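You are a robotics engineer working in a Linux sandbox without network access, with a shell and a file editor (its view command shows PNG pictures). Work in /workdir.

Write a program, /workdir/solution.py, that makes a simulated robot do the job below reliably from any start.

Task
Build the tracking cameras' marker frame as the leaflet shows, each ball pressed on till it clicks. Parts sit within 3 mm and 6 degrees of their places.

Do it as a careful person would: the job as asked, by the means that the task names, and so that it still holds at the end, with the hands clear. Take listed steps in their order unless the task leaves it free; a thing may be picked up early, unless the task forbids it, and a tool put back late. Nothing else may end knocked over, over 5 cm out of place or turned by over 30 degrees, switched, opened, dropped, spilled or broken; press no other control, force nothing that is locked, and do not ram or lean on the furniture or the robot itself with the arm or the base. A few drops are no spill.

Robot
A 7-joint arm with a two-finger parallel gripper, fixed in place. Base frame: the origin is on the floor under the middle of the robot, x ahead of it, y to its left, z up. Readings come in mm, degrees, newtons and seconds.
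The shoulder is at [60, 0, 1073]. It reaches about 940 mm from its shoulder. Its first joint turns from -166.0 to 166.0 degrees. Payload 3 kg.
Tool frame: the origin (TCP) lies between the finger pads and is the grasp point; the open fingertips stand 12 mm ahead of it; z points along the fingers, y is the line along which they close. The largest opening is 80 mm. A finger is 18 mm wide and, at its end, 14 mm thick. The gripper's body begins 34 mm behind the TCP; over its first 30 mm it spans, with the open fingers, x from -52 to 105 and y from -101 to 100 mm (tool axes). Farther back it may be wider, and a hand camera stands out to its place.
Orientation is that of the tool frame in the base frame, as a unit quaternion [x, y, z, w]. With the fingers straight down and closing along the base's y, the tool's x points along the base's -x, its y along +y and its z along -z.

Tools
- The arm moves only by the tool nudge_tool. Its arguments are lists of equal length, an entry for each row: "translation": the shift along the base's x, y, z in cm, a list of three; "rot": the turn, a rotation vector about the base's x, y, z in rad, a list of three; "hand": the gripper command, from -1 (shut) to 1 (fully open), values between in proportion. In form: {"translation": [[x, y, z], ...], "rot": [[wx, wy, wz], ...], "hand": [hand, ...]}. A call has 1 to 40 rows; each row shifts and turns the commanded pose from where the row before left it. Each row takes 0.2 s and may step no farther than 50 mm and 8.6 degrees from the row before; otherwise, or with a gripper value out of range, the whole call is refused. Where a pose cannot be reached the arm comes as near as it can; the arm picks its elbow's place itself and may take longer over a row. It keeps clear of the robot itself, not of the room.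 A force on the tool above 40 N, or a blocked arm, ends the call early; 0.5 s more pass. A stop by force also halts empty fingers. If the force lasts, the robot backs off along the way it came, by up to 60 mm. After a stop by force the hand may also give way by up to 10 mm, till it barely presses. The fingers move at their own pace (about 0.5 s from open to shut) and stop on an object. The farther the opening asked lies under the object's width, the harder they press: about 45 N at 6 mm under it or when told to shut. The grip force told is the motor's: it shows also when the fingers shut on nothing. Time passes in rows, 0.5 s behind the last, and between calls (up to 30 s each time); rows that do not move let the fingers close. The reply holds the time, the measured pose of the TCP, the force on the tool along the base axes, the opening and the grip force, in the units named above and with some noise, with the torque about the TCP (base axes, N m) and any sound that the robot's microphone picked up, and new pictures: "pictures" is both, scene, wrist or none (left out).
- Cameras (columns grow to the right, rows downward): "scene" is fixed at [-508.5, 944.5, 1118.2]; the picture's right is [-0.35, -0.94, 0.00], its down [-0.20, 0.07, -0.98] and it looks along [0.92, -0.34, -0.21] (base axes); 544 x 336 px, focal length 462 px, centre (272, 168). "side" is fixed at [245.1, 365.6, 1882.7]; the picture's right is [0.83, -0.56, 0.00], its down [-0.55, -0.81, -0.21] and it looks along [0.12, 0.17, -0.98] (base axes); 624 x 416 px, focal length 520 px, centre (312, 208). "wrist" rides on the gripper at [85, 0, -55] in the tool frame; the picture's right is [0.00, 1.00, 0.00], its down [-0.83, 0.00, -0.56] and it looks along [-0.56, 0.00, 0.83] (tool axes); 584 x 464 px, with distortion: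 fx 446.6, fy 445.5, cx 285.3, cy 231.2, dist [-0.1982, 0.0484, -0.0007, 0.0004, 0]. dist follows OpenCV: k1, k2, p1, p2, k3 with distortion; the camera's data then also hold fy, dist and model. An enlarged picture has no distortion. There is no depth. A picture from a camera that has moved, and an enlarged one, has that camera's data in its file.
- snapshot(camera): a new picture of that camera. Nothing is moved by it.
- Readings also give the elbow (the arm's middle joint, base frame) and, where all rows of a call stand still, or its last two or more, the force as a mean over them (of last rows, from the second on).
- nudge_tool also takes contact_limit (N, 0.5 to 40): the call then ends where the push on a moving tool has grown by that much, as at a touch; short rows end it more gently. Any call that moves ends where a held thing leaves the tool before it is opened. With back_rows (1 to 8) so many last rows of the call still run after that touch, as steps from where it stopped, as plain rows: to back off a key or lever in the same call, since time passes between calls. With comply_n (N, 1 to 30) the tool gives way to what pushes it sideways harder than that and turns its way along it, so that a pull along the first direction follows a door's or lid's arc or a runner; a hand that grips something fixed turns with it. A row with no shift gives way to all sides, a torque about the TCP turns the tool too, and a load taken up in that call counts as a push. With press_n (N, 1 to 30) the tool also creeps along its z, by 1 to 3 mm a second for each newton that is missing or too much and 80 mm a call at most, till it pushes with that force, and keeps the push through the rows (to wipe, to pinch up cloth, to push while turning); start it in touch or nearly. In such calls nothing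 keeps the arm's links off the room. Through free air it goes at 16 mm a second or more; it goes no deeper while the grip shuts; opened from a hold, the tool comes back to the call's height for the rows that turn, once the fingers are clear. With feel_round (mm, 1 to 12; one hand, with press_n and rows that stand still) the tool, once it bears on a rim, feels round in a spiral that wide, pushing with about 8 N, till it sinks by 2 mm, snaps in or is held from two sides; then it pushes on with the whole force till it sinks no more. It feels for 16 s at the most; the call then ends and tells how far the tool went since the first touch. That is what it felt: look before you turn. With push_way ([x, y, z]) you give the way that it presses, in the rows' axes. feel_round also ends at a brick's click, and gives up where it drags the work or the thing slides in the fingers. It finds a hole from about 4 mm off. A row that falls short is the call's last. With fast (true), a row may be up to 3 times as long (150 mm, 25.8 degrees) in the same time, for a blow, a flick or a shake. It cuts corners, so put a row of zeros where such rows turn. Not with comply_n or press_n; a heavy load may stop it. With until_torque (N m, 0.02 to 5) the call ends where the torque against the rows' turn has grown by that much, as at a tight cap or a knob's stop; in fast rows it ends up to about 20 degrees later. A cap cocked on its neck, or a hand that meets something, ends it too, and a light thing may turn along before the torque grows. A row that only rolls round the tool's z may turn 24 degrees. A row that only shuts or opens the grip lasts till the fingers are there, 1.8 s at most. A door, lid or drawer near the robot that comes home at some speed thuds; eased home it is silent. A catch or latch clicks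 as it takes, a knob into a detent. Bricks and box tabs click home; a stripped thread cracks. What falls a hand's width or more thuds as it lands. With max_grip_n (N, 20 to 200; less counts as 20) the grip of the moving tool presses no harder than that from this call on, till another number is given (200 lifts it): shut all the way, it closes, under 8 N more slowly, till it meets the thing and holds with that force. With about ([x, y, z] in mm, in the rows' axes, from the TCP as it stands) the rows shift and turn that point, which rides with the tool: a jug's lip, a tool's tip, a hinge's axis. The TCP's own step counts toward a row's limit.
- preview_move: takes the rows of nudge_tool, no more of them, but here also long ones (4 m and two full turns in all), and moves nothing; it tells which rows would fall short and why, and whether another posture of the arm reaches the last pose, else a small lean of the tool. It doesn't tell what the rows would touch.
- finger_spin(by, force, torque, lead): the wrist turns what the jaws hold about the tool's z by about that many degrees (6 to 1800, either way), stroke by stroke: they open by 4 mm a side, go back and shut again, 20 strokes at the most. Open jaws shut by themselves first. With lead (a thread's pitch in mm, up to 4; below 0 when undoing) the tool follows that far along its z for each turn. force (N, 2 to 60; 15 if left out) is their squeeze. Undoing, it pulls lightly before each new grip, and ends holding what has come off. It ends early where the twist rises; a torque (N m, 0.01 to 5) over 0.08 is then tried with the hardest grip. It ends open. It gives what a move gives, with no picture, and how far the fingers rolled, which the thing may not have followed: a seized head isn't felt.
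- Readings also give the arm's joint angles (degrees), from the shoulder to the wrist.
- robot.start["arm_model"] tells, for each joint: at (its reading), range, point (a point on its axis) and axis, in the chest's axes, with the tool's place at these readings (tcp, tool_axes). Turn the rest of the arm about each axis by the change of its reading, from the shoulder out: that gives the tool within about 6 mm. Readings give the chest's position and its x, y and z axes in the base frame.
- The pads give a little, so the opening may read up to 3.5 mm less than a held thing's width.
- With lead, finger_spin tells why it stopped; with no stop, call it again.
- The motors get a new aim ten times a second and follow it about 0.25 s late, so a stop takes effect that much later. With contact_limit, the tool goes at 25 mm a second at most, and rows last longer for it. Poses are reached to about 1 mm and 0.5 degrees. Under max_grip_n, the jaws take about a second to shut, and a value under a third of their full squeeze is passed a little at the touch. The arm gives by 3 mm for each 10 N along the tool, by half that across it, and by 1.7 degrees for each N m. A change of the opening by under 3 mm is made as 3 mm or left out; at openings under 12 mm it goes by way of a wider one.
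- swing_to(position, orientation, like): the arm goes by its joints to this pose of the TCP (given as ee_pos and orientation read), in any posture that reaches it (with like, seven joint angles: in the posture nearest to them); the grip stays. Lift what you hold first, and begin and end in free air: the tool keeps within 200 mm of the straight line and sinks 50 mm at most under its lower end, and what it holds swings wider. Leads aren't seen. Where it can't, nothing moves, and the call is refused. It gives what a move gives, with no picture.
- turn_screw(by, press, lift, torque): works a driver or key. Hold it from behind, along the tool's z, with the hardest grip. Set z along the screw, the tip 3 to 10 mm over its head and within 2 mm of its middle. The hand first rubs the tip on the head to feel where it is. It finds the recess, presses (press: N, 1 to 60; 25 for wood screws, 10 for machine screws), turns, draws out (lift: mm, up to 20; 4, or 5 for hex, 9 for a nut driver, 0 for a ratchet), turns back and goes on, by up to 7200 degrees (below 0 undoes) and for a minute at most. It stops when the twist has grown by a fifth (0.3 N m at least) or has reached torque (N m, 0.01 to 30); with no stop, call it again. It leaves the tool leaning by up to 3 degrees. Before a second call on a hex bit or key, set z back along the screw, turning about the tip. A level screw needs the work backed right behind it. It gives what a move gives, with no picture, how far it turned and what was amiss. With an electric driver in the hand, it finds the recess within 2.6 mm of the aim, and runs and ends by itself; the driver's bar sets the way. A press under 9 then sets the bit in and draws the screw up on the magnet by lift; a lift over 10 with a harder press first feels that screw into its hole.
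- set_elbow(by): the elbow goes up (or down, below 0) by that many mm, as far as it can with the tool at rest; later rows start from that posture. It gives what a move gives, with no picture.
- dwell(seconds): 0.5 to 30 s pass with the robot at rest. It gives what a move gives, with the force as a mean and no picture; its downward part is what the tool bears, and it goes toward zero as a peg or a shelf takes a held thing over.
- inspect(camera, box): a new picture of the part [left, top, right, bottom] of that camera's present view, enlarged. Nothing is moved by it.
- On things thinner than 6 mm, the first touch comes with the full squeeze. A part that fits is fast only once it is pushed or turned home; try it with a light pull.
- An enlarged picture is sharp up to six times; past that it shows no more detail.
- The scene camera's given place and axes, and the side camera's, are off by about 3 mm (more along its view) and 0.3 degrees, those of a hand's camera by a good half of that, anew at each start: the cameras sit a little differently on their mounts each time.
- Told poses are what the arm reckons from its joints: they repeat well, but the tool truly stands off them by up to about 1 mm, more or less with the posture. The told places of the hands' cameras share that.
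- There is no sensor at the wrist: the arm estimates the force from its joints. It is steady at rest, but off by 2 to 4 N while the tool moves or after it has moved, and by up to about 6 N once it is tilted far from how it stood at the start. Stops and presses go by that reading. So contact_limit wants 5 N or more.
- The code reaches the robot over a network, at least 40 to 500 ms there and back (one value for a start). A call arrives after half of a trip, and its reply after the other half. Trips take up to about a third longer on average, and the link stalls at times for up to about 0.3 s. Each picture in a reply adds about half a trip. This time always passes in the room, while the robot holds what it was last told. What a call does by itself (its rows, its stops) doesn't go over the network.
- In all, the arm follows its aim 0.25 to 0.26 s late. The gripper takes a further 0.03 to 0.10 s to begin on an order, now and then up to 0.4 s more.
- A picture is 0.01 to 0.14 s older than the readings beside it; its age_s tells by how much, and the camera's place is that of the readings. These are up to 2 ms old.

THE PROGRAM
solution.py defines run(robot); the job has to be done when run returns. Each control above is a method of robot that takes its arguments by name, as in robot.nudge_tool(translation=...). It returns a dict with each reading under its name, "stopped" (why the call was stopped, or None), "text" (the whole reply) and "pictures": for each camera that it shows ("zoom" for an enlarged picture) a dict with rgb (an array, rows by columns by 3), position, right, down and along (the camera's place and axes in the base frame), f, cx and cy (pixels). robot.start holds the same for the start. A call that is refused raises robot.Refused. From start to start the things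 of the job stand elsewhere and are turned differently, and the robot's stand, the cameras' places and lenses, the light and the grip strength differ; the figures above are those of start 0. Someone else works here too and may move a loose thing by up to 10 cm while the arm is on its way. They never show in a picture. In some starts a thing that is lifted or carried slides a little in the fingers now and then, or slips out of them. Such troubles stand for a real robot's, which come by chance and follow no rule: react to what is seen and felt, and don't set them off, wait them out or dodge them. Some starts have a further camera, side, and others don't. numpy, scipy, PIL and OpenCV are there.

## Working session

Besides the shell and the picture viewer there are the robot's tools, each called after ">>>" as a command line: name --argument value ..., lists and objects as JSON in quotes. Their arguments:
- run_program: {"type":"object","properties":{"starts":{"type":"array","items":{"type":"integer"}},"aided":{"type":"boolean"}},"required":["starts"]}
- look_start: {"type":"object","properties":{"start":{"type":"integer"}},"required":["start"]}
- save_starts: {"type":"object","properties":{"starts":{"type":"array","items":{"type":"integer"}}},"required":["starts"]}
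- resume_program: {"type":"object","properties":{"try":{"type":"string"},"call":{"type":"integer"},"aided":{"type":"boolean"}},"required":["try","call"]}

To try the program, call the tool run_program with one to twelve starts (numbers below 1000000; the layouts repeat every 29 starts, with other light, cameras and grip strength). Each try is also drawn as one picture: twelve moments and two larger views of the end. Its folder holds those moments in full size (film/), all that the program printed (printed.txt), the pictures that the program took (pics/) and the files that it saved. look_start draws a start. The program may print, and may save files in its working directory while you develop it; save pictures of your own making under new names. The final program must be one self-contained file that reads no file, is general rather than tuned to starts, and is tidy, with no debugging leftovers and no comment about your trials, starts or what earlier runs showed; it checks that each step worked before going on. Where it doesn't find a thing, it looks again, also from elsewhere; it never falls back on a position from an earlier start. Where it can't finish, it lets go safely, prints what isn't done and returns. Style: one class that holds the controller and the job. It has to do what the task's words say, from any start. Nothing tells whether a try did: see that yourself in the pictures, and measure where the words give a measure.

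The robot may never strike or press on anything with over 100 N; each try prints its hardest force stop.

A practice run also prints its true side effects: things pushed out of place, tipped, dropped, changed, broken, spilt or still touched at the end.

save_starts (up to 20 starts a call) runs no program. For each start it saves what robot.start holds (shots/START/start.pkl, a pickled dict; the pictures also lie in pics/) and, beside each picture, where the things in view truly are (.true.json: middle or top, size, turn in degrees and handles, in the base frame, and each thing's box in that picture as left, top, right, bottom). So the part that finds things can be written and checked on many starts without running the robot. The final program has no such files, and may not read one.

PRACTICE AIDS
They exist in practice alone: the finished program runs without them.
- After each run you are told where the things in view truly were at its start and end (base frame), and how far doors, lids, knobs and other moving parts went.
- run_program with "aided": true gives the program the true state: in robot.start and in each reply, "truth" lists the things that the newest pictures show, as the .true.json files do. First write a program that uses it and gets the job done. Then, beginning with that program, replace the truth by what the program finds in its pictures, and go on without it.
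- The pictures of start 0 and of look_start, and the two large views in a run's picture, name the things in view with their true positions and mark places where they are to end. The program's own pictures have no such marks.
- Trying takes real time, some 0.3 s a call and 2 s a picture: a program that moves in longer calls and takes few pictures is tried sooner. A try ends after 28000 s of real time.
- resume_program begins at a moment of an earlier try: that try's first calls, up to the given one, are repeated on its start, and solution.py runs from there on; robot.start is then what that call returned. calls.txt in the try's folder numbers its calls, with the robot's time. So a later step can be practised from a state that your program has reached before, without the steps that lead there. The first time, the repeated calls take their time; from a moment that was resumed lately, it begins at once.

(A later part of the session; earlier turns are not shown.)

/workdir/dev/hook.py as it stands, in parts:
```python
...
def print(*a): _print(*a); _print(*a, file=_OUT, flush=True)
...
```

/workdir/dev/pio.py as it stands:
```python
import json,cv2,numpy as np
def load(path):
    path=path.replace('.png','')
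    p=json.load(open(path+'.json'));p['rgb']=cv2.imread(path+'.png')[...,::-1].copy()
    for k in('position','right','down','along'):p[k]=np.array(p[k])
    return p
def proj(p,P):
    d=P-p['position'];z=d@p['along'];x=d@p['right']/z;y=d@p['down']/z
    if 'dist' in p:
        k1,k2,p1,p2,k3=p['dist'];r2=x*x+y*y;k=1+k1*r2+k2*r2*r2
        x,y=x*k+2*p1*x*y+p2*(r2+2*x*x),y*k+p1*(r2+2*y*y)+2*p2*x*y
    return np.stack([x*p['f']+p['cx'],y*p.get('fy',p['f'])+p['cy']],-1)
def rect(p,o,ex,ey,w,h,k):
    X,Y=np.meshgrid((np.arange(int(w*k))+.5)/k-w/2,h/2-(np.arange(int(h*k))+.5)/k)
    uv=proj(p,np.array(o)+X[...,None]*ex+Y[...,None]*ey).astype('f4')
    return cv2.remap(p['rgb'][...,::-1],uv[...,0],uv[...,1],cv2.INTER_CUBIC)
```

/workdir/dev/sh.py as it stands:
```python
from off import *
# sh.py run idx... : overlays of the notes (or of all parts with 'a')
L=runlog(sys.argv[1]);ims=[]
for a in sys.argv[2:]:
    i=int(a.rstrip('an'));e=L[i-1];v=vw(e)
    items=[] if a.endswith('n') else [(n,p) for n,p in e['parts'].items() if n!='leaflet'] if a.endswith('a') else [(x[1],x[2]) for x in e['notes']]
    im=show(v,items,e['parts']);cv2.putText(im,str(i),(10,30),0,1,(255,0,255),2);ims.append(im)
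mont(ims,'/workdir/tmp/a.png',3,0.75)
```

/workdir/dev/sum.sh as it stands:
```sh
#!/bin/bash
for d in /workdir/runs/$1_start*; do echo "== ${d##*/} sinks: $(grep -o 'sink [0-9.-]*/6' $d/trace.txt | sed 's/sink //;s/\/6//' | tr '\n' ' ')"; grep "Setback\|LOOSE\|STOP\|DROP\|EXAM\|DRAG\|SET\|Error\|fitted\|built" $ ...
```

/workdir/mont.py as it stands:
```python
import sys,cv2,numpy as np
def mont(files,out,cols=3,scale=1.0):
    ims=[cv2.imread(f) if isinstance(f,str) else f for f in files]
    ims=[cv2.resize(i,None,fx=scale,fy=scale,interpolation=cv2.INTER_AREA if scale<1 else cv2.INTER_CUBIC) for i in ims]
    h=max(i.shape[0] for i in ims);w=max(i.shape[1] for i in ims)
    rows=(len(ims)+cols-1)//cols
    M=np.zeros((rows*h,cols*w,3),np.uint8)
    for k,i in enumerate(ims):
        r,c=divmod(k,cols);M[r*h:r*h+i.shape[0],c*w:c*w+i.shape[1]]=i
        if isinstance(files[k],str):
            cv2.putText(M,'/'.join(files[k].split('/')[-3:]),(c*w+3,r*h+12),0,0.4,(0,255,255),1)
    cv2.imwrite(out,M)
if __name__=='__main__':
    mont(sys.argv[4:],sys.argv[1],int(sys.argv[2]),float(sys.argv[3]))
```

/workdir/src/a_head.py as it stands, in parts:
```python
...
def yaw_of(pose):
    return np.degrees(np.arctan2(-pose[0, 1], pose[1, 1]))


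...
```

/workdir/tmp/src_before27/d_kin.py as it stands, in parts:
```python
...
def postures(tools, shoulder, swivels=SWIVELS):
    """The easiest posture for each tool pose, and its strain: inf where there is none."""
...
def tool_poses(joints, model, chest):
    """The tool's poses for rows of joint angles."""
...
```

>>> run_program --starts '[58,59,60,61,62,63,67,68]'

```text
start 58: the program ran to its end; ended at 644 s after 474 calls; force stops 1, the hardest at 40 N; side effects: none; picture: runs/027_start58/film.png
truly, at the start (base frame, mm): corner block middle [337.0, 597.0, 784.0], turned -24.0 degrees; red arm middle [214.0, 697.0, 784.0], turned -82.0 degrees; green arm middle [396.0, 721.0, 784.0], turned -33.0 degrees; green post middle [530.0, 498.0, 823.0], turned -61.0 degrees; blue post middle [557.0, 450.0, 838.0], turned -61.0 degrees; red post middle [641.0, 303.0, 805.0], turned -98.0 degrees; marker ball middle [531.0, 373.0, 811.0], turned -61.0 degrees; marker ball middle [504.0, 421.0, 811.0], turned -61.0 degrees; marker ball middle [477.0, 469.0, 811.0], turned -61.0 degrees; marker holder middle [530.0, 436.0, 788.0], turned -61.0 degrees
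truly, at the end (base frame, mm): corner block middle [335.0, 580.0, 784.0], turned 3.0 degrees; red arm middle [442.0, 587.0, 784.0], turned 4.0 degrees; green arm middle [330.0, 668.0, 784.0], turned 93.0 degrees; green post middle [327.0, 716.0, 821.0], turned -56.0 degrees; blue post middle [335.0, 581.0, 836.0], turned -48.0 degrees; red post middle [510.0, 591.0, 809.0], turned -95.0 degrees; marker ball middle [327.0, 716.0, 874.0], turned -11.0 degrees; marker ball middle [510.0, 591.0, 849.0], turned -56.0 degrees; marker ball middle [335.0, 581.0, 904.0], turned -86.0 degrees; marker holder middle [530.0, 437.0, 788.0], turned -61.0 degrees; charging plug middle [559.0, 754.0, 778.0], turned 141.0 degrees; black charging lead middle [793.0, 781.0, 777.0]; leaflet middle [393.0, 975.0, 907.0], turned -39.0 degrees
Setback: the hand was stopped on its way.
Setback: the green arm has left the fingers.
The frame is built.
cpu 97

start 59: the program ran to its end; ended at 731 s after 479 calls; force stops 0; side effects: none; picture: runs/027_start59/film.png
truly, at the start (base frame, mm): corner block middle [473.0, 378.0, 784.0], turned 56.0 degrees; red arm middle [279.0, 518.0, 784.0], turned 147.0 degrees; green arm middle [486.0, 516.0, 784.0], turned -48.0 degrees; green post middle [689.0, 343.0, 823.0], turned -10.0 degrees; blue post middle [743.0, 334.0, 838.0], turned -10.0 degrees; red post middle [633.0, 115.0, 805.0], turned 73.0 degrees; marker ball middle [787.0, 265.0, 811.0], turned -10.0 degrees; marker ball middle [733.0, 274.0, 811.0], turned -10.0 degrees; marker ball middle [679.0, 284.0, 811.0], turned -10.0 degrees
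truly, at the end (base frame, mm): corner block middle [456.0, 357.0, 784.0], turned 43.0 degrees; red arm middle [535.0, 430.0, 784.0], turned 43.0 degrees; green arm middle [398.0, 420.0, 784.0], turned 133.0 degrees; green post middle [364.0, 456.0, 821.0], turned -17.0 degrees; blue post middle [456.0, 356.0, 836.0], turned -17.0 degrees; red post middle [585.0, 477.0, 809.0], turned 72.0 degrees; marker ball middle [585.0, 477.0, 849.0], turned -17.0 degrees; marker ball middle [456.0, 356.0, 904.0], turned -33.0 degrees; marker ball middle [364.0, 456.0, 874.0], turned -16.0 degrees; charging plug middle [595.0, 577.0, 778.0], turned 141.0 degrees; marker holder middle [738.0, 304.0, 788.0], turned -10.0 degrees; black charging lead middle [828.0, 604.0, 777.0]; leaflet middle [434.0, 824.0, 907.0], turned -60.0 degrees
Setback: the green arm is not where it was.
The frame is built.
cpu 72

start 60: the program ran to its end; ended at 607 s after 451 calls; force stops 0; side effects: none; picture: runs/027_start60/film.png
truly, at the start (base frame, mm): corner block middle [555.0, 484.0, 784.0], turned -168.0 degrees; red arm middle [171.0, 705.0, 784.0], turned 128.0 degrees; green arm middle [353.0, 488.0, 784.0], turned -67.0 degrees; green post middle [578.0, 305.0, 823.0], turned -46.0 degrees; blue post middle [616.0, 266.0, 838.0], turned -46.0 degrees; red post middle [713.0, 454.0, 805.0], turned -137.0 degrees; marker ball middle [612.0, 185.0, 811.0], turned -46.0 degrees; marker ball middle [573.0, 224.0, 811.0], turned -46.0 degrees; marker ball middle [535.0, 264.0, 811.0], turned -46.0 degrees
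truly, at the end (base frame, mm): corner block middle [518.0, 504.0, 784.0], turned 146.0 degrees; red arm middle [429.0, 563.0, 784.0], turned 146.0 degrees; green arm middle [470.0, 432.0, 784.0], turned -124.0 degrees; green post middle [443.0, 392.0, 821.0], turned -48.0 degrees; blue post middle [517.0, 504.0, 836.0], turned -48.0 degrees; red post middle [371.0, 601.0, 809.0], turned -141.0 degrees; marker ball middle [443.0, 392.0, 874.0], turned -49.0 degrees; marker ball middle [371.0, 601.0, 849.0], turned -49.0 degrees; marker ball middle [517.0, 504.0, 904.0], turned -49.0 degrees; charging plug middle [559.0, 683.0, 778.0], turned 141.0 degrees; leaflet middle [328.0, 879.0, 907.0], turned -56.0 degrees
Setback: the green arm is not where it was.
The frame is built.
cpu 79

start 61: the program ran to its end; ended at 1068 s after 530 calls; force stops 0; side effects: mk blue ball on the floor; picture: runs/027_start61/film.png
truly, at the start (base frame, mm): corner block middle [357.0, 695.0, 784.0], turned -44.0 degrees; red arm middle [461.0, 508.0, 784.0], turned -87.0 degrees; green arm middle [236.0, 744.0, 784.0], turned -99.0 degrees; green post middle [608.0, 357.0, 823.0], turned -50.0 degrees; blue post middle [643.0, 315.0, 838.0], turned -50.0 degrees; red post middle [581.0, 486.0, 805.0], turned 82.0 degrees; marker ball middle [633.0, 234.0, 811.0], turned -50.0 degrees; marker ball middle [597.0, 276.0, 811.0], turned -50.0 degrees; marker ball middle [562.0, 318.0, 811.0], turned -50.0 degrees; marker holder middle [620.0, 295.0, 788.0], turned -50.0 degrees
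truly, at the end (base frame, mm): corner block middle [338.0, 556.0, 784.0], turned -48.0 degrees; red arm middle [408.0, 476.0, 784.0], turned -48.0 degrees; green arm middle [403.0, 613.0, 784.0], turned 41.0 degrees; green post middle [798.0, 563.0, 783.0], turned 54.0 degrees; blue post middle [338.0, 556.0, 836.0], turned -73.0 degrees; red post middle [581.0, 486.0, 805.0], turned 82.0 degrees; marker ball middle [618.0, 296.0, 811.0], turned -64.0 degrees; marker ball middle [269.0, 83.0, 11.0], turned 147.0 degrees; marker ball middle [685.0, 624.0, 785.0], turned -38.0 degrees; marker holder middle [621.0, 359.0, 788.0], turned -65.0 degrees; black charging lead middle [828.0, 746.0, 777.0]; charging plug middle [594.0, 718.0, 778.0], turned 141.0 degrees
Setback: the block is not where it was.
Setback: the block is not where it was.
Setback: the block is not where it was.
Setback: the blue post is not where it was.
Setback: the green post has left the fingers.
Setback: the green post is out of reach.
Setback: the green post is out of reach.
Setback: the green post is out of reach.
Setback: the green post is out of reach.
Setback: the green post is out of reach.
Setback: the green post is out of reach.
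Setback: the green post is out of reach.
Setback: the green post is out of reach.
Setback: the green post is out of reach.
Setback: the green post is out of reach.
Setback: the green post is out of reach.
Not fitted: green post, red post, first ball, second ball, third ball.
cpu 305

start 62: the program ran to its end; ended at 569 s after 448 calls; force stops 0; side effects: none; picture: runs/027_start62/film.png
truly, at the start (base frame, mm): corner block middle [351.0, 668.0, 784.0], turned -108.0 degrees; red arm middle [176.0, 731.0, 784.0], turned -26.0 degrees; green arm middle [254.0, 828.0, 784.0], turned 2.0 degrees; green post middle [580.0, 434.0, 823.0], turned -53.0 degrees; blue post middle [614.0, 390.0, 838.0], turned -53.0 degrees; red post middle [522.0, 526.0, 805.0], turned 178.0 degrees; marker ball middle [599.0, 310.0, 811.0], turned -53.0 degrees; marker ball middle [566.0, 354.0, 811.0], turned -53.0 degrees; marker ball middle [533.0, 398.0, 811.0], turned -53.0 degrees
truly, at the end (base frame, mm): corner block middle [409.0, 610.0, 784.0], turned 168.0 degrees; red arm middle [305.0, 633.0, 784.0], turned 168.0 degrees; green arm middle [389.0, 525.0, 784.0], turned -103.0 degrees; green post middle [378.0, 478.0, 821.0], turned -54.0 degrees; blue post middle [409.0, 610.0, 836.0], turned -57.0 degrees; red post middle [238.0, 647.0, 809.0], turned -179.0 degrees; marker ball middle [378.0, 478.0, 874.0], turned -28.0 degrees; marker ball middle [238.0, 647.0, 849.0], turned -42.0 degrees; marker ball middle [409.0, 610.0, 904.0], turned -72.0 degrees; charging plug middle [524.0, 789.0, 778.0], turned 141.0 degrees
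Setback: the fingers did not meet the green arm.
The frame is built.
cpu 81

start 63: the program ran to its end; ended at 669 s after 465 calls; force stops 0; side effects: none; picture: runs/027_start63/film.png
truly, at the start (base frame, mm): corner block middle [360.0, 535.0, 784.0], turned -178.0 degrees; red arm middle [174.0, 768.0, 784.0], turned -152.0 degrees; green arm middle [277.0, 646.0, 784.0], turned 72.0 degrees; green post middle [495.0, 415.0, 823.0], turned -42.0 degrees; blue post middle [535.0, 378.0, 838.0], turned -42.0 degrees; red post middle [671.0, 239.0, 805.0], turned -2.0 degrees; marker ball middle [536.0, 297.0, 811.0], turned -42.0 degrees; marker ball middle [495.0, 334.0, 811.0], turned -42.0 degrees; marker ball middle [454.0, 371.0, 811.0], turned -42.0 degrees; marker holder middle [515.0, 356.0, 788.0], turned -42.0 degrees
truly, at the end (base frame, mm): corner block middle [343.0, 514.0, 784.0], turned 23.0 degrees; red arm middle [441.0, 555.0, 784.0], turned 23.0 degrees; green arm middle [309.0, 593.0, 784.0], turned 113.0 degrees; green post middle [290.0, 638.0, 821.0], turned -38.0 degrees; blue post middle [343.0, 513.0, 836.0], turned -37.0 degrees; red post middle [504.0, 582.0, 809.0], turned -9.0 degrees; marker ball middle [290.0, 638.0, 874.0], turned -52.0 degrees; marker ball middle [343.0, 513.0, 904.0], turned -53.0 degrees; marker ball middle [504.0, 582.0, 849.0], turned -50.0 degrees; charging plug middle [559.0, 683.0, 778.0], turned 141.0 degrees; marker holder middle [515.0, 356.0, 788.0], turned -42.0 degrees; leaflet middle [417.0, 927.0, 907.0], turned -30.0 degrees; black charging lead middle [793.0, 710.0, 777.0]
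Setback: the green post is not where it was.
The frame is built.
cpu 125

start 67: the program ran to its end; ended at 567 s after 396 calls; force stops 0; side effects: none; picture: runs/027_start67/film.png
truly, at the start (base frame, mm): corner block middle [523.0, 517.0, 784.0], turned -109.0 degrees; red arm middle [420.0, 622.0, 784.0], turned -96.0 degrees; green arm middle [249.0, 695.0, 784.0], turned -174.0 degrees; green post middle [736.0, 464.0, 823.0], turned -48.0 degrees; blue post middle [772.0, 423.0, 838.0], turned -48.0 degrees; red post middle [672.0, 239.0, 805.0], turned 5.0 degrees; marker ball middle [765.0, 342.0, 811.0], turned -48.0 degrees; marker ball middle [728.0, 383.0, 811.0], turned -48.0 degrees; marker ball middle [691.0, 424.0, 811.0], turned -48.0 degrees
truly, at the end (base frame, mm): corner block middle [543.0, 520.0, 784.0], turned 152.0 degrees; red arm middle [448.0, 569.0, 784.0], turned 153.0 degrees; green arm middle [503.0, 442.0, 784.0], turned -117.0 degrees; green post middle [481.0, 398.0, 821.0], turned -87.0 degrees; blue post middle [543.0, 519.0, 836.0], turned -57.0 degrees; red post middle [387.0, 600.0, 809.0], turned 8.0 degrees; marker ball middle [387.0, 600.0, 849.0], turned -58.0 degrees; marker ball middle [481.0, 398.0, 874.0], turned -42.0 degrees; marker ball middle [543.0, 519.0, 904.0], turned -28.0 degrees; charging plug middle [630.0, 683.0, 778.0], turned 141.0 degrees; leaflet middle [473.0, 931.0, 907.0], turned -62.0 degrees
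The frame is built.
cpu 74

start 68: the program ran to its end; ended at 513 s after 403 calls; force stops 0; side effects: none; picture: runs/027_start68/film.png
truly, at the start (base frame, mm): corner block middle [567.0, 37.0, 784.0], turned 56.0 degrees; red arm middle [569.0, 461.0, 784.0], turned -163.0 degrees; green arm middle [595.0, 275.0, 784.0], turned 38.0 degrees; green post middle [590.0, -152.0, 823.0], turned -99.0 degrees; blue post middle [582.0, -207.0, 838.0], turned -99.0 degrees; red post middle [826.0, -70.0, 805.0], turned 169.0 degrees; marker ball middle [514.0, -252.0, 811.0], turned -99.0 degrees; marker ball middle [522.0, -198.0, 811.0], turned -99.0 degrees; marker ball middle [531.0, -143.0, 811.0], turned -99.0 degrees
truly, at the end (base frame, mm): corner block middle [570.0, 37.0, 784.0], turned -2.0 degrees; red arm middle [677.0, 34.0, 784.0], turned -2.0 degrees; green arm middle [573.0, 124.0, 784.0], turned 88.0 degrees; green post middle [575.0, 173.0, 821.0], turned -92.0 degrees; blue post middle [570.0, 37.0, 836.0], turned -92.0 degrees; red post middle [746.0, 32.0, 809.0], turned 167.0 degrees; marker ball middle [746.0, 32.0, 849.0], turned -101.0 degrees; marker ball middle [570.0, 37.0, 904.0], turned -106.0 degrees; marker ball middle [575.0, 173.0, 874.0], turned -92.0 degrees; charging plug middle [828.0, 137.0, 778.0], turned 96.0 degrees; black charging lead middle [1012.0, -9.0, 777.0]; marker holder middle [552.0, -202.0, 788.0], turned -99.0 degrees; leaflet middle [842.0, 413.0, 907.0], turned -88.0 degrees
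The frame is built.
cpu 81
```

```bash
cd /workdir; head -120 runs/027_start61/trace.txt | cut -c1-230
```

```text
[20 p8] SURVEY cpu 15.9 table 763.0 ll371,881,0 hh628,293,0 bb364,697,0 ra464,590,0 ga249,810,-0 bp651,313,6 gp612,358,6 rp590,485,0 fb636,235,22 sb565,318,22 tb603,274,22
Setback: the block is not where it was.
[84 p22] SURVEY cpu 5.7 table 762.8 ll376,883,0 hh627,291,0 bb365,697,0 ra463,589,0 ga249,809,0 bp650,311,6 gp611,358,6 rp589,484,0 fb638,231,22 sb565,317,22 tb604,273,22
Setback: the block is not where it was.
[140 p36] SURVEY cpu 5.7 table 762.8 ll375,882,0 hh627,292,0 bb364,699,0 ra464,592,0 ga250,811,0 bp651,313,6 gp613,358,6 rp586,488,0 fb638,235,22 sb566,318,22 tb603,274,22
Setback: the block is not where it was.
[194 p50] SURVEY cpu 5.5 table 761.5 ll372,880,0 hh627,292,1 bb364,698,1 ra464,590,1 ga250,810,1 bp650,312,7 gp612,358,7 rp589,485,1 fb637,234,23 sb565,318,23 tb603,273,23
[228 p56]    loc block 1 d [ -8.91 -10.21   0.  ] -1.07 sup 0.48 z 1.47
[228 p56] CALIB table 774.46 sup 0.93 mount [ 1.63  0.35 -4.53] [-0.1   0.08  0.02]
[247 p64] SURVEY cpu 3.4 table 774.5 ll368,878,0 hh621,296,1 bb358,694,0 ra457,591,1 ga248,806,1 bp643,315,7 gp609,356,7 rp581,485,1 fb635,232,23 sb564,316,23 tb599,277,23
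[247 p64] SITE () () cost 6.3 cpu 16.1 grip [25.46 25.46 15.  ] tilt 0 [357.65 694.37] -45 -> [337.65 554.37] -45
[247 p64] TAKE ('block',) () cost 6.3 cpu 0.0 grip [25.46 25.46 15.  ] tilt 0 [357.65 694.37] -45 -> [337.65 554.37] -45
[274 p65]    loc block 1 d [-0.4  -0.04  0.  ] 0.02 sup 0.95 z 0.00
[279 p66]    loc block 1 d [0.16 0.   0.  ] -0.04 sup 0.82 z 0.00
[282 p66]    width 46.1 F [-1.8, -2.5, 1.9] q [  63   63    3   62   -3   56 -115]
[296 p67]    loc block 1 d [-1.63  1.37  0.  ] -3.76 sup 0.95 z 0.00
[296 p67] TAKE ('red arm',) () cost 1.3 cpu 0.0 grip [54.  0. 16.] tilt 22 [457.42 590.8 ] -87 -> [354.28 537.88] -48
[304 p68]    loc red arm 1 d [0.22 0.8  0.  ] 0.03 sup 0.98 z 1.47
[309 p69]    loc red arm 1 d [ 0.64 -0.29  0.  ] 0.79 sup 0.62 z 1.47
[312 p69]    width 25.9 F [-2.8, -0.1, 1.0] q [ 77  45 -26 104  68  31  89]
[318 p69]    rows True 9 z 39/75 dq [ 25.   3. -26.  -2.  14.   7.  -8.]
[320 p70]    grip red arm d [-0.13  2.14 -1.66] [-0.04  0.83 -1.17] tcp [54.37 -0.67 18.2 ] LOOSE
[320 p70]    loc block 1 d [0.2  0.72 0.  ] -0.02 sup 0.92 z 0.00
[322 p71]    grip red arm d [0.02 0.   0.  ] [-0.   -0.   -0.03] tcp [54.35 -0.65 18.2 ] 
[322 p71]    loc block 1 d [-0.01 -0.03  0.  ] 0.00 sup 0.88 z 0.00
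[324 p72]    grip red arm d [ 0.03 -0.01 -0.  ] [-0.    0.    0.05] tcp [54.32 -0.68 18.2 ] 
[324 p72]    loc block 1 d [ 0.05 -0.04  0.  ] -0.05 sup 0.88 z 0.00
[344 p72]    sink 7.7/6.0 lag -0.4 F [-0.5, 0.7, -0.3] drift [ 0.4 -0.5] from [-0.3   0.04  0.19] [ 0.12 -0.15 -0.17]
[353 p72]    sink 15.5/17.6 lag 2.1 F [-1.3, -2.1, 4.6] drift [-0.2  0. ]
[353 p72]    home True over -0.9 [-1.3, -2.1, 4.6] None
[358 p73]    loc red arm 1 d [-0.26 -0.69  0.  ] -0.06 sup 1.00 z 0.00
[358 p73] TAKE ('green arm',) () cost 0.7 cpu 0.0 grip [54.  0. 16.] tilt 10 [248.48 805.85] -99 -> [357.03 572.4 ] 41
[366 p74]    loc green arm 1 d [-1.67 -1.23  0.  ] -0.20 sup 0.84 z 1.47
[370 p75]    loc green arm 1 d [ 1.3  -0.32  0.  ] -0.03 sup 0.54 z 1.47
[373 p75]    width 25.9 F [-0.1, -0.3, 0.2] q [  74   57    4   75   -4   38 -182]
[384 p75]    rows True 31 z 27/75 dq [ 25.   6. -35.  -1.  28.   5. -14.]
[386 p76]    grip green arm d [ 1.2   0.11 -1.87] [ 0.02 -0.04  0.32] tcp [53.63 -0.6  18.69] LOOSE
[386 p76]    loc block 1 d [-0.68 -0.85  0.  ] -0.01 sup 0.85 z 0.00
[388 p77]    grip green arm d [-0.02  0.   -0.  ] [ 0.   -0.    0.04] tcp [53.65 -0.64 18.69] 
[388 p77]    loc block 1 d [-0.18 -0.03  0.  ] 0.05 sup 0.84 z 0.00
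[390 p78]    grip green arm d [-0.    0.01 -0.  ] [ 0.    0.   -0.02] tcp [53.65 -0.63 18.69] 
[390 p78]    loc block 1 d [0.03 0.08 0.  ] -0.05 sup 0.84 z 0.00
[400 p78]    sink 6.1/6.0 lag -0.3 F [-0.7, -1.0, 0.3] drift [0.  0.1] from [-0.07 -0.02 -0.41] [-0.09  0.37 -0.25]
[410 p78]    sink 15.8/18.5 lag 3.9 F [-1.8, -1.8, 5.9] drift [0.6 0.5]
[410 p78]    home True over -0.5 [-1.8, -1.8, 5.9] None
[415 p79]    loc green arm 1 d [-0.72 -0.46  0.  ] -0.25 sup 1.00 z 0.00
[415 p79] TAKE ('blue post',) () cost 0.1 cpu 0.0 grip [ 0.  0. 97.] tilt 10 [643.36 314.59] 160 -> [337.66 556.41] 161
Setback: the blue post is not where it was.
[442 p88] SURVEY cpu 19.4 table 774.5 ll375,884,0 hh623,359,0 bb340,557,0 bp650,372,6 gp627,421,6 rp581,485,1 fb618,296,22 sb615,397,22 tb594,277,23
[475 p91] EXAM blue post [649.15 372.09 838.96] yaw -65 tilt 0 cpu 7 TRUE ((0, 0, 0),)
[475 p91] TAKE ('blue post',) () cost 0.1 cpu 0.0 grip [ 0.  0. 97.] tilt 10 [649.15 372.09] -65 -> [339.77 556.55] -64
[490 p92]    loc blue post 1 d [-0.27 -0.25  0.  ] 0.00 sup 0.96 z 6.00
[494 p93]    loc blue post 1 d [-0.06 -0.02  0.  ] -0.00 sup 0.92 z 6.00
[497 p93]    width 16.6 F [0.0, -0.9, 1.1] q [ 33  40   2  90 -14  53 -72]
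[508 p93]    rows True 28 z 38/110 dq [-10.   0.  11.  -0.  -5.   1.   3.]
[510 p94]    grip blue post d [-0.27 -0.52  0.  ] [0.07 0.   0.  ] tcp [-0.55  0.62 97.43] 
[510 p94]    loc block 1 d [-0.99 -1.84  0.  ] 0.00 sup 0.91 z 0.00
[511 p95]    grip blue post d [ 0.01 -0.01 -0.  ] [0. 0. 0.] tcp [-0.56  0.63 97.43] 
[511 p95]    loc block 1 d [0.12 0.28 0.  ] 0.00 sup 0.91 z 0.00
[513 p96]    grip blue post d [ 0.02 -0.02  0.  ] [-0.03  0.   -0.  ] tcp [-0.59  0.6  97.43] 
[513 p96]    loc block 1 d [ 0.02 -0.48  0.  ] 0.02 sup 0.90 z 0.00
[531 p96]    sink 6.4/6.0 lag -0.2 F [-1.2, 0.1, 2.8] drift [-0.5  0.5] from [0.12 0.09 0.4 ] [-0.17  0.46 -0.24]
[539 p96]    sink 11.9/15.0 lag 3.9 F [-0.2, -3.4, 8.7] drift [0.  0.4]
[539 p96]    home True over 0.1 [-0.2, -3.4, 8.7] None
[544 p97]    loc blue post 1 d [0.08 0.19 0.  ] 0.00 sup 0.99 z 4.00
[544 p97] TAKE ('green post',) () cost 0.3 cpu 0.0 grip [ 0.  0. 67.] tilt 10 [626.63 421.15] -110 -> [442.12 646.57] -49
[547 p98]    loc green post 1 d [ 0.62 -1.5   0.  ] -0.00 sup 0.91 z 6.00
[551 p99]    loc green post 1 d [-0.6  -0.44  0.  ] 0.00 sup 0.76 z 6.00
[554 p99]    width 16.2 F [-2.0, -1.6, 0.1] q [ 37  48   1  79  -7  62 -29]
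[559 p99] DROP green post at [620.8  438.73 841.97] from (array([624., 422., 847.]), 554.1) ['heard: thud', 'stopped in row 4: the held thing left the tool; the commanded pose is now the measured one'] ['follow_corners', '<genexpr
Setback: the green post has left the fingers.
[562 p99]    STOP None thud [-1.1, -1.4, 0.2] [-0.2 -0.2 -0.5] []
[584 p107] SURVEY cpu 18.5 table 774.5 ll373,884,0 hh624,359,0 bb340,557,0 gp844,531,8 rp581,485,1 fb618,295,22 tb597,278,23 sb692,625,0
Setback: the green post is out of reach.
[630 p116] SURVEY cpu 19.1 table 774.5 ll376,885,0 hh623,358,0 bb340,556,0 gp766,587,8 rp581,485,1 fb618,296,22 tb599,282,23 sb691,623,0
Setback: the green post is out of reach.
[677 p125] SURVEY cpu 20.3 table 774.5 ll374,884,0 hh623,359,0 bb340,557,0 gp844,531,8 rp581,485,1 fb619,295,22 tb594,277,23 sb691,625,0
Setback: the green post is out of reach.
[725 p134] SURVEY cpu 20.7 table 774.5 ll373,885,0 hh623,358,0 bb341,557,0 gp763,584,8 rp581,485,1 fb618,295,22 tb598,278,23 sb691,624,0
Setback: the green post is out of reach.
[773 p143] SURVEY cpu 17.8 table 774.5 ll371,882,0 hh623,358,0 bb339,556,0 gp765,587,8 rp581,485,1 fb618,295,22 tb599,281,23 sb692,622,0
Setback: the green post is out of reach.
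[818 p152] SURVEY cpu 17.9 table 774.5 ll371,883,0 hh623,359,0 bb340,556,0 gp764,585,8 rp581,485,1 fb618,295,22 tb594,277,23 sb690,626,0
Setback: the green post is out of reach.
[863 p161] SURVEY cpu 17.8 table 774.5 ll374,885,0 hh624,359,0 bb340,556,0 gp764,585,8 rp582,485,1 fb619,296,22 tb598,279,23 sb691,623,0
Setback: the green post is out of reach.
[908 p170] SURVEY cpu 16.7 table 774.5 ll371,883,0 hh623,359,0 bb340,557,0 gp766,588,8 rp582,485,1 fb618,295,22 tb599,281,23 sb691,623,0
Setback: the green post is out of reach.
[952 p179] SURVEY cpu 17.1 table 774.5 ll370,883,0 hh624,359,0 bb340,556,0 gp765,586,8 rp581,485,1 fb618,295,22 tb594,277,23 sb690,626,0
Setback: the green post is out of reach.
[997 p188] SURVEY cpu 18.3 table 774.5 ll374,884,0 hh624,359,0 bb339,557,0 gp766,588,8 rp581,485,1 fb618,295,22 tb597,279,23 sb690,626,0
Setback: the green post is out of reach.
[1041 p197] SURVEY cpu 20.1 table 774.5 ll373,882,0 hh623,358,0 bb340,556,0 gp845,532,8 rp581,485,1 fb619,295,22 tb599,281,23 sb690,623,0
Setback: the green post is out of reach.
Not fitted: green post, red post, first ball, second ball, third ball.
cpu 305
```

```bash
cd /workdir; grep -n -B14 -A22 "hand was stopped" runs/027_start58/trace.txt | cut -c1-250; dev/sum.sh 027 200 6
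```

```text
1-[16 p8] SURVEY cpu 16.1 table 771.6 ll321,897,0 hh530,441,0 bb336,598,0 ra201,782,0 ga341,759,0 bp555,457,6 gp528,505,6 rp641,310,0 fb475,475,22 sb530,375,22 tb503,423,22
2-[57 p14]    loc block 1 d [ 2.23 -1.67  0.  ] 1.13 sup 0.57 z 0.00
3-[57 p14] CALIB table 774.86 sup 0.94 mount [-1.13  0.24  1.28] [-0.02 -0.04 -0.01]
4-[74 p22] SURVEY cpu 3.2 table 774.9 ll326,905,0 hh531,438,0 bb335,599,0 ra201,781,0 ga342,757,0 bp556,453,6 gp530,501,6 rp640,305,0 fb478,471,22 sb529,376,22 tb503,424,22
5-[74 p22] SITE () () cost 6.7 cpu 19.3 grip [25.46 25.46 15.  ] tilt 0 [334.67 598.74] -23 -> [314.67 578.74] -53
6-[74 p22] TAKE ('block',) () cost 6.7 cpu 0.0 grip [25.46 25.46 15.  ] tilt 0 [334.67 598.74] -23 -> [314.67 578.74] -53
7-[103 p22]    swing False [368.14 612.01 869.86] [  63.   37.   -0.   95.   -0.   48. -138.] [  39.   36.    3.   87.    2.   76. -112.]
8:Setback: the hand was stopped on its way.
9-[122 p30] SURVEY cpu 3.1 table 774.9 ll325,902,0 hh530,439,0 bb336,599,0 ra201,781,0 ga342,758,0 bp556,454,6 gp529,502,6 rp641,305,0 fb476,472,22 sb530,377,22 tb503,424,22
10-[122 p30] SITE () () cost 7.2 cpu 19.5 grip [25.46 25.46 15.  ] tilt 0 [335.96 598.68] -23 -> [335.96 578.68] 7
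11-[122 p30] TAKE ('block',) () cost 7.2 cpu 0.0 grip [25.46 25.46 15.  ] tilt 0 [335.96 598.68] -23 -> [335.96 578.68] 7
12-[152 p31]    loc block 1 d [ 1.58 -0.52  0.  ] 0.01 sup 0.94 z 0.00
13-[156 p32]    loc block 1 d [-0.3  -0.44  0.  ] -0.01 sup 0.67 z 0.00
14-[159 p32]    width 45.9 F [0.1, -0.1, 0.4] q [  61   46    3   94   -3   41 -137]
15-[171 p33]    loc block 1 d [-0.97  2.21  0.  ] -3.12 sup 0.94 z 0.00
16-[171 p33] TAKE ('red arm',) () cost 0.9 cpu 0.0 grip [54.  0. 16.] tilt 10 [201.22 781.28] -82 -> [359.37 582.77] 3
17-[174 p34]    loc red arm 1 d [1.27 1.47 0.  ] 0.01 sup 1.00 z 0.00
18-[178 p35]    loc red arm 1 d [ 0.79 -0.19  0.  ] 0.05 sup 1.00 z 0.00
19-[181 p35]    width 25.7 F [0.1, -1.9, 0.4] q [  56   56   26   84  -29   37 -185]
20-[199 p35]    rows True 36 z 38/75 dq [ 16.   2. -20.  -1.  16.   3.  -8.]
21-[201 p36]    grip red arm d [-0.25 -0.01 -0.  ] [-0.   -0.   -0.16] tcp [54.48  0.23 15.74] 
22-[201 p36]    loc block 1 d [ 0.16 -0.4   0.  ] -0.11 sup 0.81 z 0.00
23-[203 p37]    grip red arm d [-0.04  0.06  0.  ] [-0.    0.   -0.17] tcp [54.52  0.34 15.74] 
24-[203 p37]    loc block 1 d [ 0.11 -0.2   0.  ] -0.04 sup 0.82 z 0.00
25-[204 p38]    grip red arm d [ 0. -0. -0.] [ 0.    0.   -0.02] tcp [54.52  0.36 15.74] 
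26-[204 p38]    loc block 1 d [-0.   -0.15  0.  ] -0.03 sup 0.89 z 0.00
27-[220 p38]    sink 6.3/6.0 lag -0.2 F [1.3, -0.9, -1.8] drift [-0.1 -0.3] from [ 0.05  0.33 -0.  ] [0.23 0.   0.38]
28-[228 p38]    sink 16.0/18.7 lag 3.8 F [-1.9, -3.4, 7.9] drift [-0.1  0.2]
29-[228 p38]    home True over -0.5 [-1.9, -3.4, 7.9] None
30-[233 p39]    loc red arm 1 d [-0.08  0.48  0.  ] 0.40 sup 1.00 z 0.00
== 027_start58 sinks: 6.3 7.0 6.7 6.1 6.1 6.5 6.1 6.3 
Setback: the hand was stopped on its way.
[246 p41] DROP green arm at [329.73 736.66 801.91] from (array([400., 720., 790.]), 241.9) ['stops so far: 1, the hardest at 40 N', 'stopped in row 4: the held thing left the tool; the commanded pose 
Setback: the green arm has left the fingers.
[288 p52] EXAM green arm [396.56 715.69 784.86] yaw -37 tilt 0 cpu 6 TRUE ((0, 0, 0),)
[316 p55]    grip green arm d [ -0.2    0.43 -15.28] [ 0.02  0.27 -0.08] tcp [66.31  0.29 31.53] LOOSE
The frame is built.
== 027_start59 sinks: 6.6 6.6 6.5 6.0 7.1 6.1 7.0 6.7 
Setback: the green arm is not where it was.
[256 p44] EXAM green arm [439.98 571.31 785.18] yaw -48 tilt 0 cpu 5 TRUE ((0, 0, 0),)
[298 p47] SET [397.99 558.28 775.18] False
The frame is built.
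== 027_start60 sinks: 7.5 2.9 7.1 6.3 7.0 6.0 6.1 6.1 6.9 
Setback: the green arm is not where it was.
[206 p43] EXAM green arm [399.91 420.89 784.57] yaw -67 tilt 1 cpu 9 TRUE ((0, 0, 0),)
[372 p61]    grip green post d [-0.02  0.12 -5.86] [ 0.03  0.   -0.  ] tcp [ 0.42  0.02 72.7 ] LOOSE
The frame is built.
== 027_start61 sinks: 7.7 6.1 6.4 
Setback: the block is not where it was.
Setback: the block is not where it was.
Setback: the block is not where it was.
[320 p70]    grip red arm d [-0.13  2.14 -1.66] [-0.04  0.83 -1.17] tcp [54.37 -0.67 18.2 ] LOOSE
[386 p76]    grip green arm d [ 1.2   0.11 -1.87] [ 0.02 -0.04  0.32] tcp [53.63 -0.6  18.69] LOOSE
Setback: the blue post is not where it was.
== 027_start62 sinks: 6.0 6.1 7.1 6.7 6.3 6.3 6.7 6.5 
[109 p25] DRAG green arm
Setback: the fingers did not meet the green arm.
[218 p40]    grip red arm d [-0.59  0.15  1.62] [-0.03  2.83 -0.09] tcp [53.48 -0.44 17.62] LOOSE
[361 p58]    grip green post d [ -0.79   0.03 -18.71] [ 0.37  0.64 -0.  ] tcp [ 0.69  0.12 86.2 ] LOOSE
The frame is built.
== 027_start63 sinks: 7.6 2.6 7.6 6.3 6.2 7.1 6.5 6.3 3.7 6.0 
[292 p41]    grip blue post d [  0.49   0.24 -11.18] [-0.04 -0.17 -0.  ] tcp [ -0.34  -0.09 108.22] LOOSE
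Setback: the green post is not where it was.
[377 p57] EXAM green post [494.86 415.01 824.86] yaw -43 tilt 0 cpu 7 TRUE ((0, 0, 0),)
[510 p72]    grip first ball d [-0.66 -1.72  2.31] [-5.82  1.09 -0.  ] tcp [ 0.44  0.72 16.4 ] LOOSE
[567 p78]    grip second ball d [-0.21  1.29  1.2 ] [3.51 0.3  0.  ] tcp [ 0.6  -0.17 17.77] LOOSE
[603 p84] EXAM third ball [454.02 370.39 812.84] yaw -0 tilt 0 cpu 5 TRUE ((0, 0, 0),)
== 027_start67 sinks: 6.4 6.9 6.1 6.8 6.8 6.6 6.3 6.5 
The frame is built.
== 027_start68 sinks: 6.3 6.0 6.6 6.9 6.7 6.6 6.4 6.3 
[159 p28]    grip red arm d [-0.4   0.32  1.88] [-0.05  3.65 -0.15] tcp [54.06 -0.1  17.4 ] LOOSE
[458 p70] EXAM third ball [ 514.61 -251.98  811.87] yaw -0 tilt 0 cpu 4 TRUE ((0, 0, 0),)
The frame is built.
```

View /workdir/runs/027_start61/film.png

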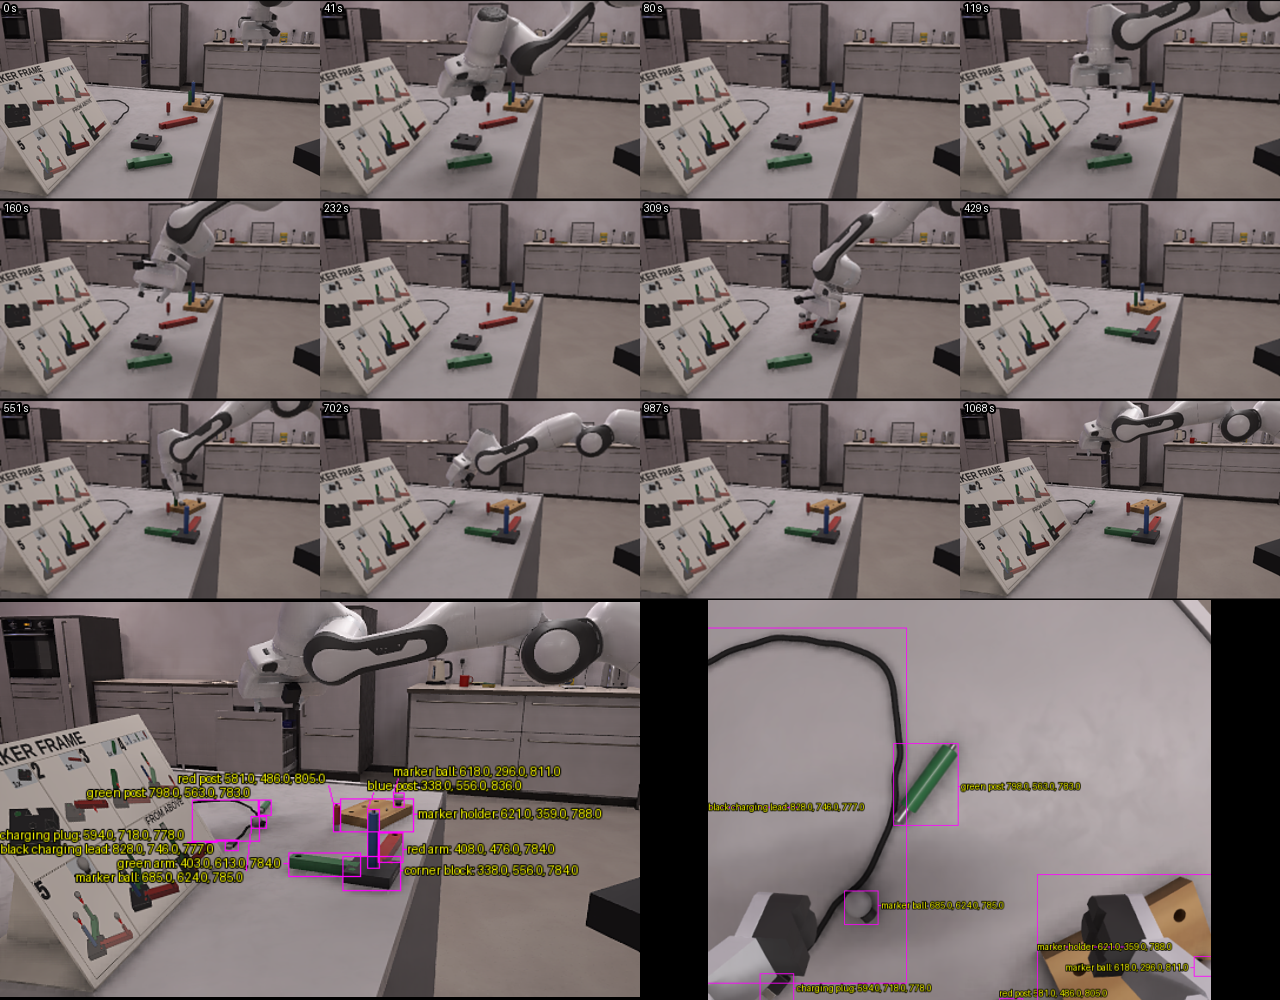

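```bash
cd /workdir; ls runs/027_start61 runs/027_start61/film; awk '$0 ~ /41[0-9]\.|42[0-9]\./' runs/027_start61/calls.txt | cut -c1-330 | head -20; echo; grep -n "swing" runs/027_start58/calls.txt | sed -n 21,25p | cut -c1-400; cd dev; python sh.py 027_start61 79n 80n 84a 85a 98n 99n
```

```text
runs/027_start61:
calls.txt
film
film.png
log.pkl
pics
printed.txt
solution.py
trace.txt

runs/027_start61/film:
00_0s.png
01_41s.png
02_80s.png
03_119s.png
04_160s.png
05_232s.png
06_309s.png
07_429s.png
08_551s.png
09_702s.png
10_987s.png
11_1068s.png
229 410.8 s nudge_tool
230 412.3 s nudge_tool
231 413.7 s nudge_tool
232 414.9 s nudge_tool
233 415.1 s snapshot
234 417.2 s nudge_tool
235 419.2 s swing_to
236 419.4 s snapshot
237 421.2 s nudge_tool
238 422.4 s nudge_tool
239 423.9 s nudge_tool
240 426.7 s swing_to
241 427.0 s snapshot
242 429.4 s swing_to
243 429.6 s snapshot

41:41 72.8 s swing_to
43:43 74.3 s swing_to
46:46 102.7 s swing_to
50:50 109.6 s swing_to
52:52 111.2 s swing_to
```

View /workdir/tmp/a.png

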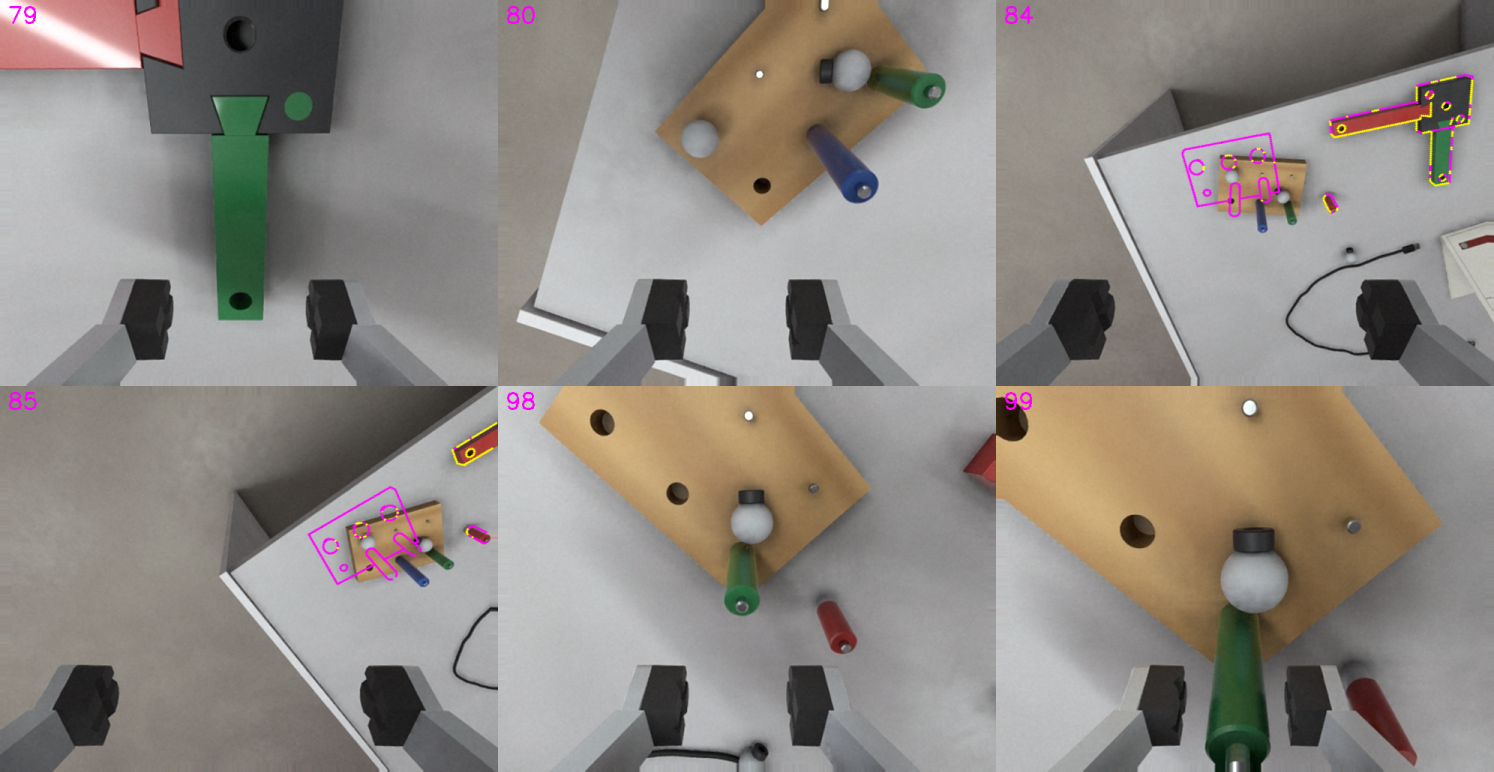

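```bash
cd /workdir/dev; cat > t29.py <<'E'
from off import *
D=pickle.load(open('/workdir/runs/027_start58/log.pkl','rb'));W=D['worlds'][1];L=D['log'];st=W[3]
m=st['arm_model'];ch=np.array(st['chest position']);sh=ch+m['point'][0]
print('p22',L[21]['tool'][:3,3],yaw_of(L[21]['tool']),postures(L[21]['tool'],sh)[0])
T=tool_poses(np.array([[39,36,3,87,2,76,-112.],[63,37,0,95,0,48,-138]]),m,ch);print(T[:,:3,3],T[:,:3,2],T[:,:3,0])
print({k:v[:3,3].round() for k,v in W[1].items()})
for i in (20,21,22,23): print(i+1,L[i]['tool'][:3,3])
E
python t29.py; sed -n 40,50p ../runs/027_start58/calls.txt; ls ../runs/027_start58/film
```

```text
p22 [ 455.64 -394.86 1298.1 ] -44.98502352697893 [[-45.    21.63   0.    52.26   0.13 124.12   0.02]]
[[529.16 428.72 916.65]
 [370.89 609.91 873.08]] [[-0.29 -0.17 -0.94]
 [ 0.    0.   -1.  ]] [[ 0.86 -0.47 -0.18]
 [ 0.93  0.36  0.  ]]
{'leaflet': array([326., 905., 775.]), 'holder': array([531., 438., 775.]), 'block': array([335., 599., 775.]), 'red arm': array([201., 781., 775.]), 'green arm': array([342., 757., 775.]), 'blue post': array([556., 453., 781.]), 'green post': array([530., 501., 781.]), 'red post': array([640., 305., 775.]), 'first ball': array([478., 471., 797.]), 'second ball': array([529., 376., 797.]), 'third ball': array([503., 424., 797.])}
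21 [ 567.99 -235.38 1297.94]
22 [ 455.64 -394.86 1298.1 ]
23 [  19.    467.87 1297.7 ]
24 [ 182.38  453.42 1297.41]
40 70.6 s snapshot
41 72.8 s swing_to
42 72.9 s snapshot
43 74.3 s swing_to
44 74.4 s snapshot
45 99.3 s nudge_tool
46 102.7 s swing_to
47 103.9 s nudge_tool
48 104.9 s nudge_tool
49 106.1 s nudge_tool
50 109.6 s swing_to
00_0s.png
01_44s.png
02_63s.png
03_105s.png
04_156s.png
05_203s.png
06_239s.png
07_300s.png
08_372s.png
09_460s.png
10_540s.png
11_644s.png
```

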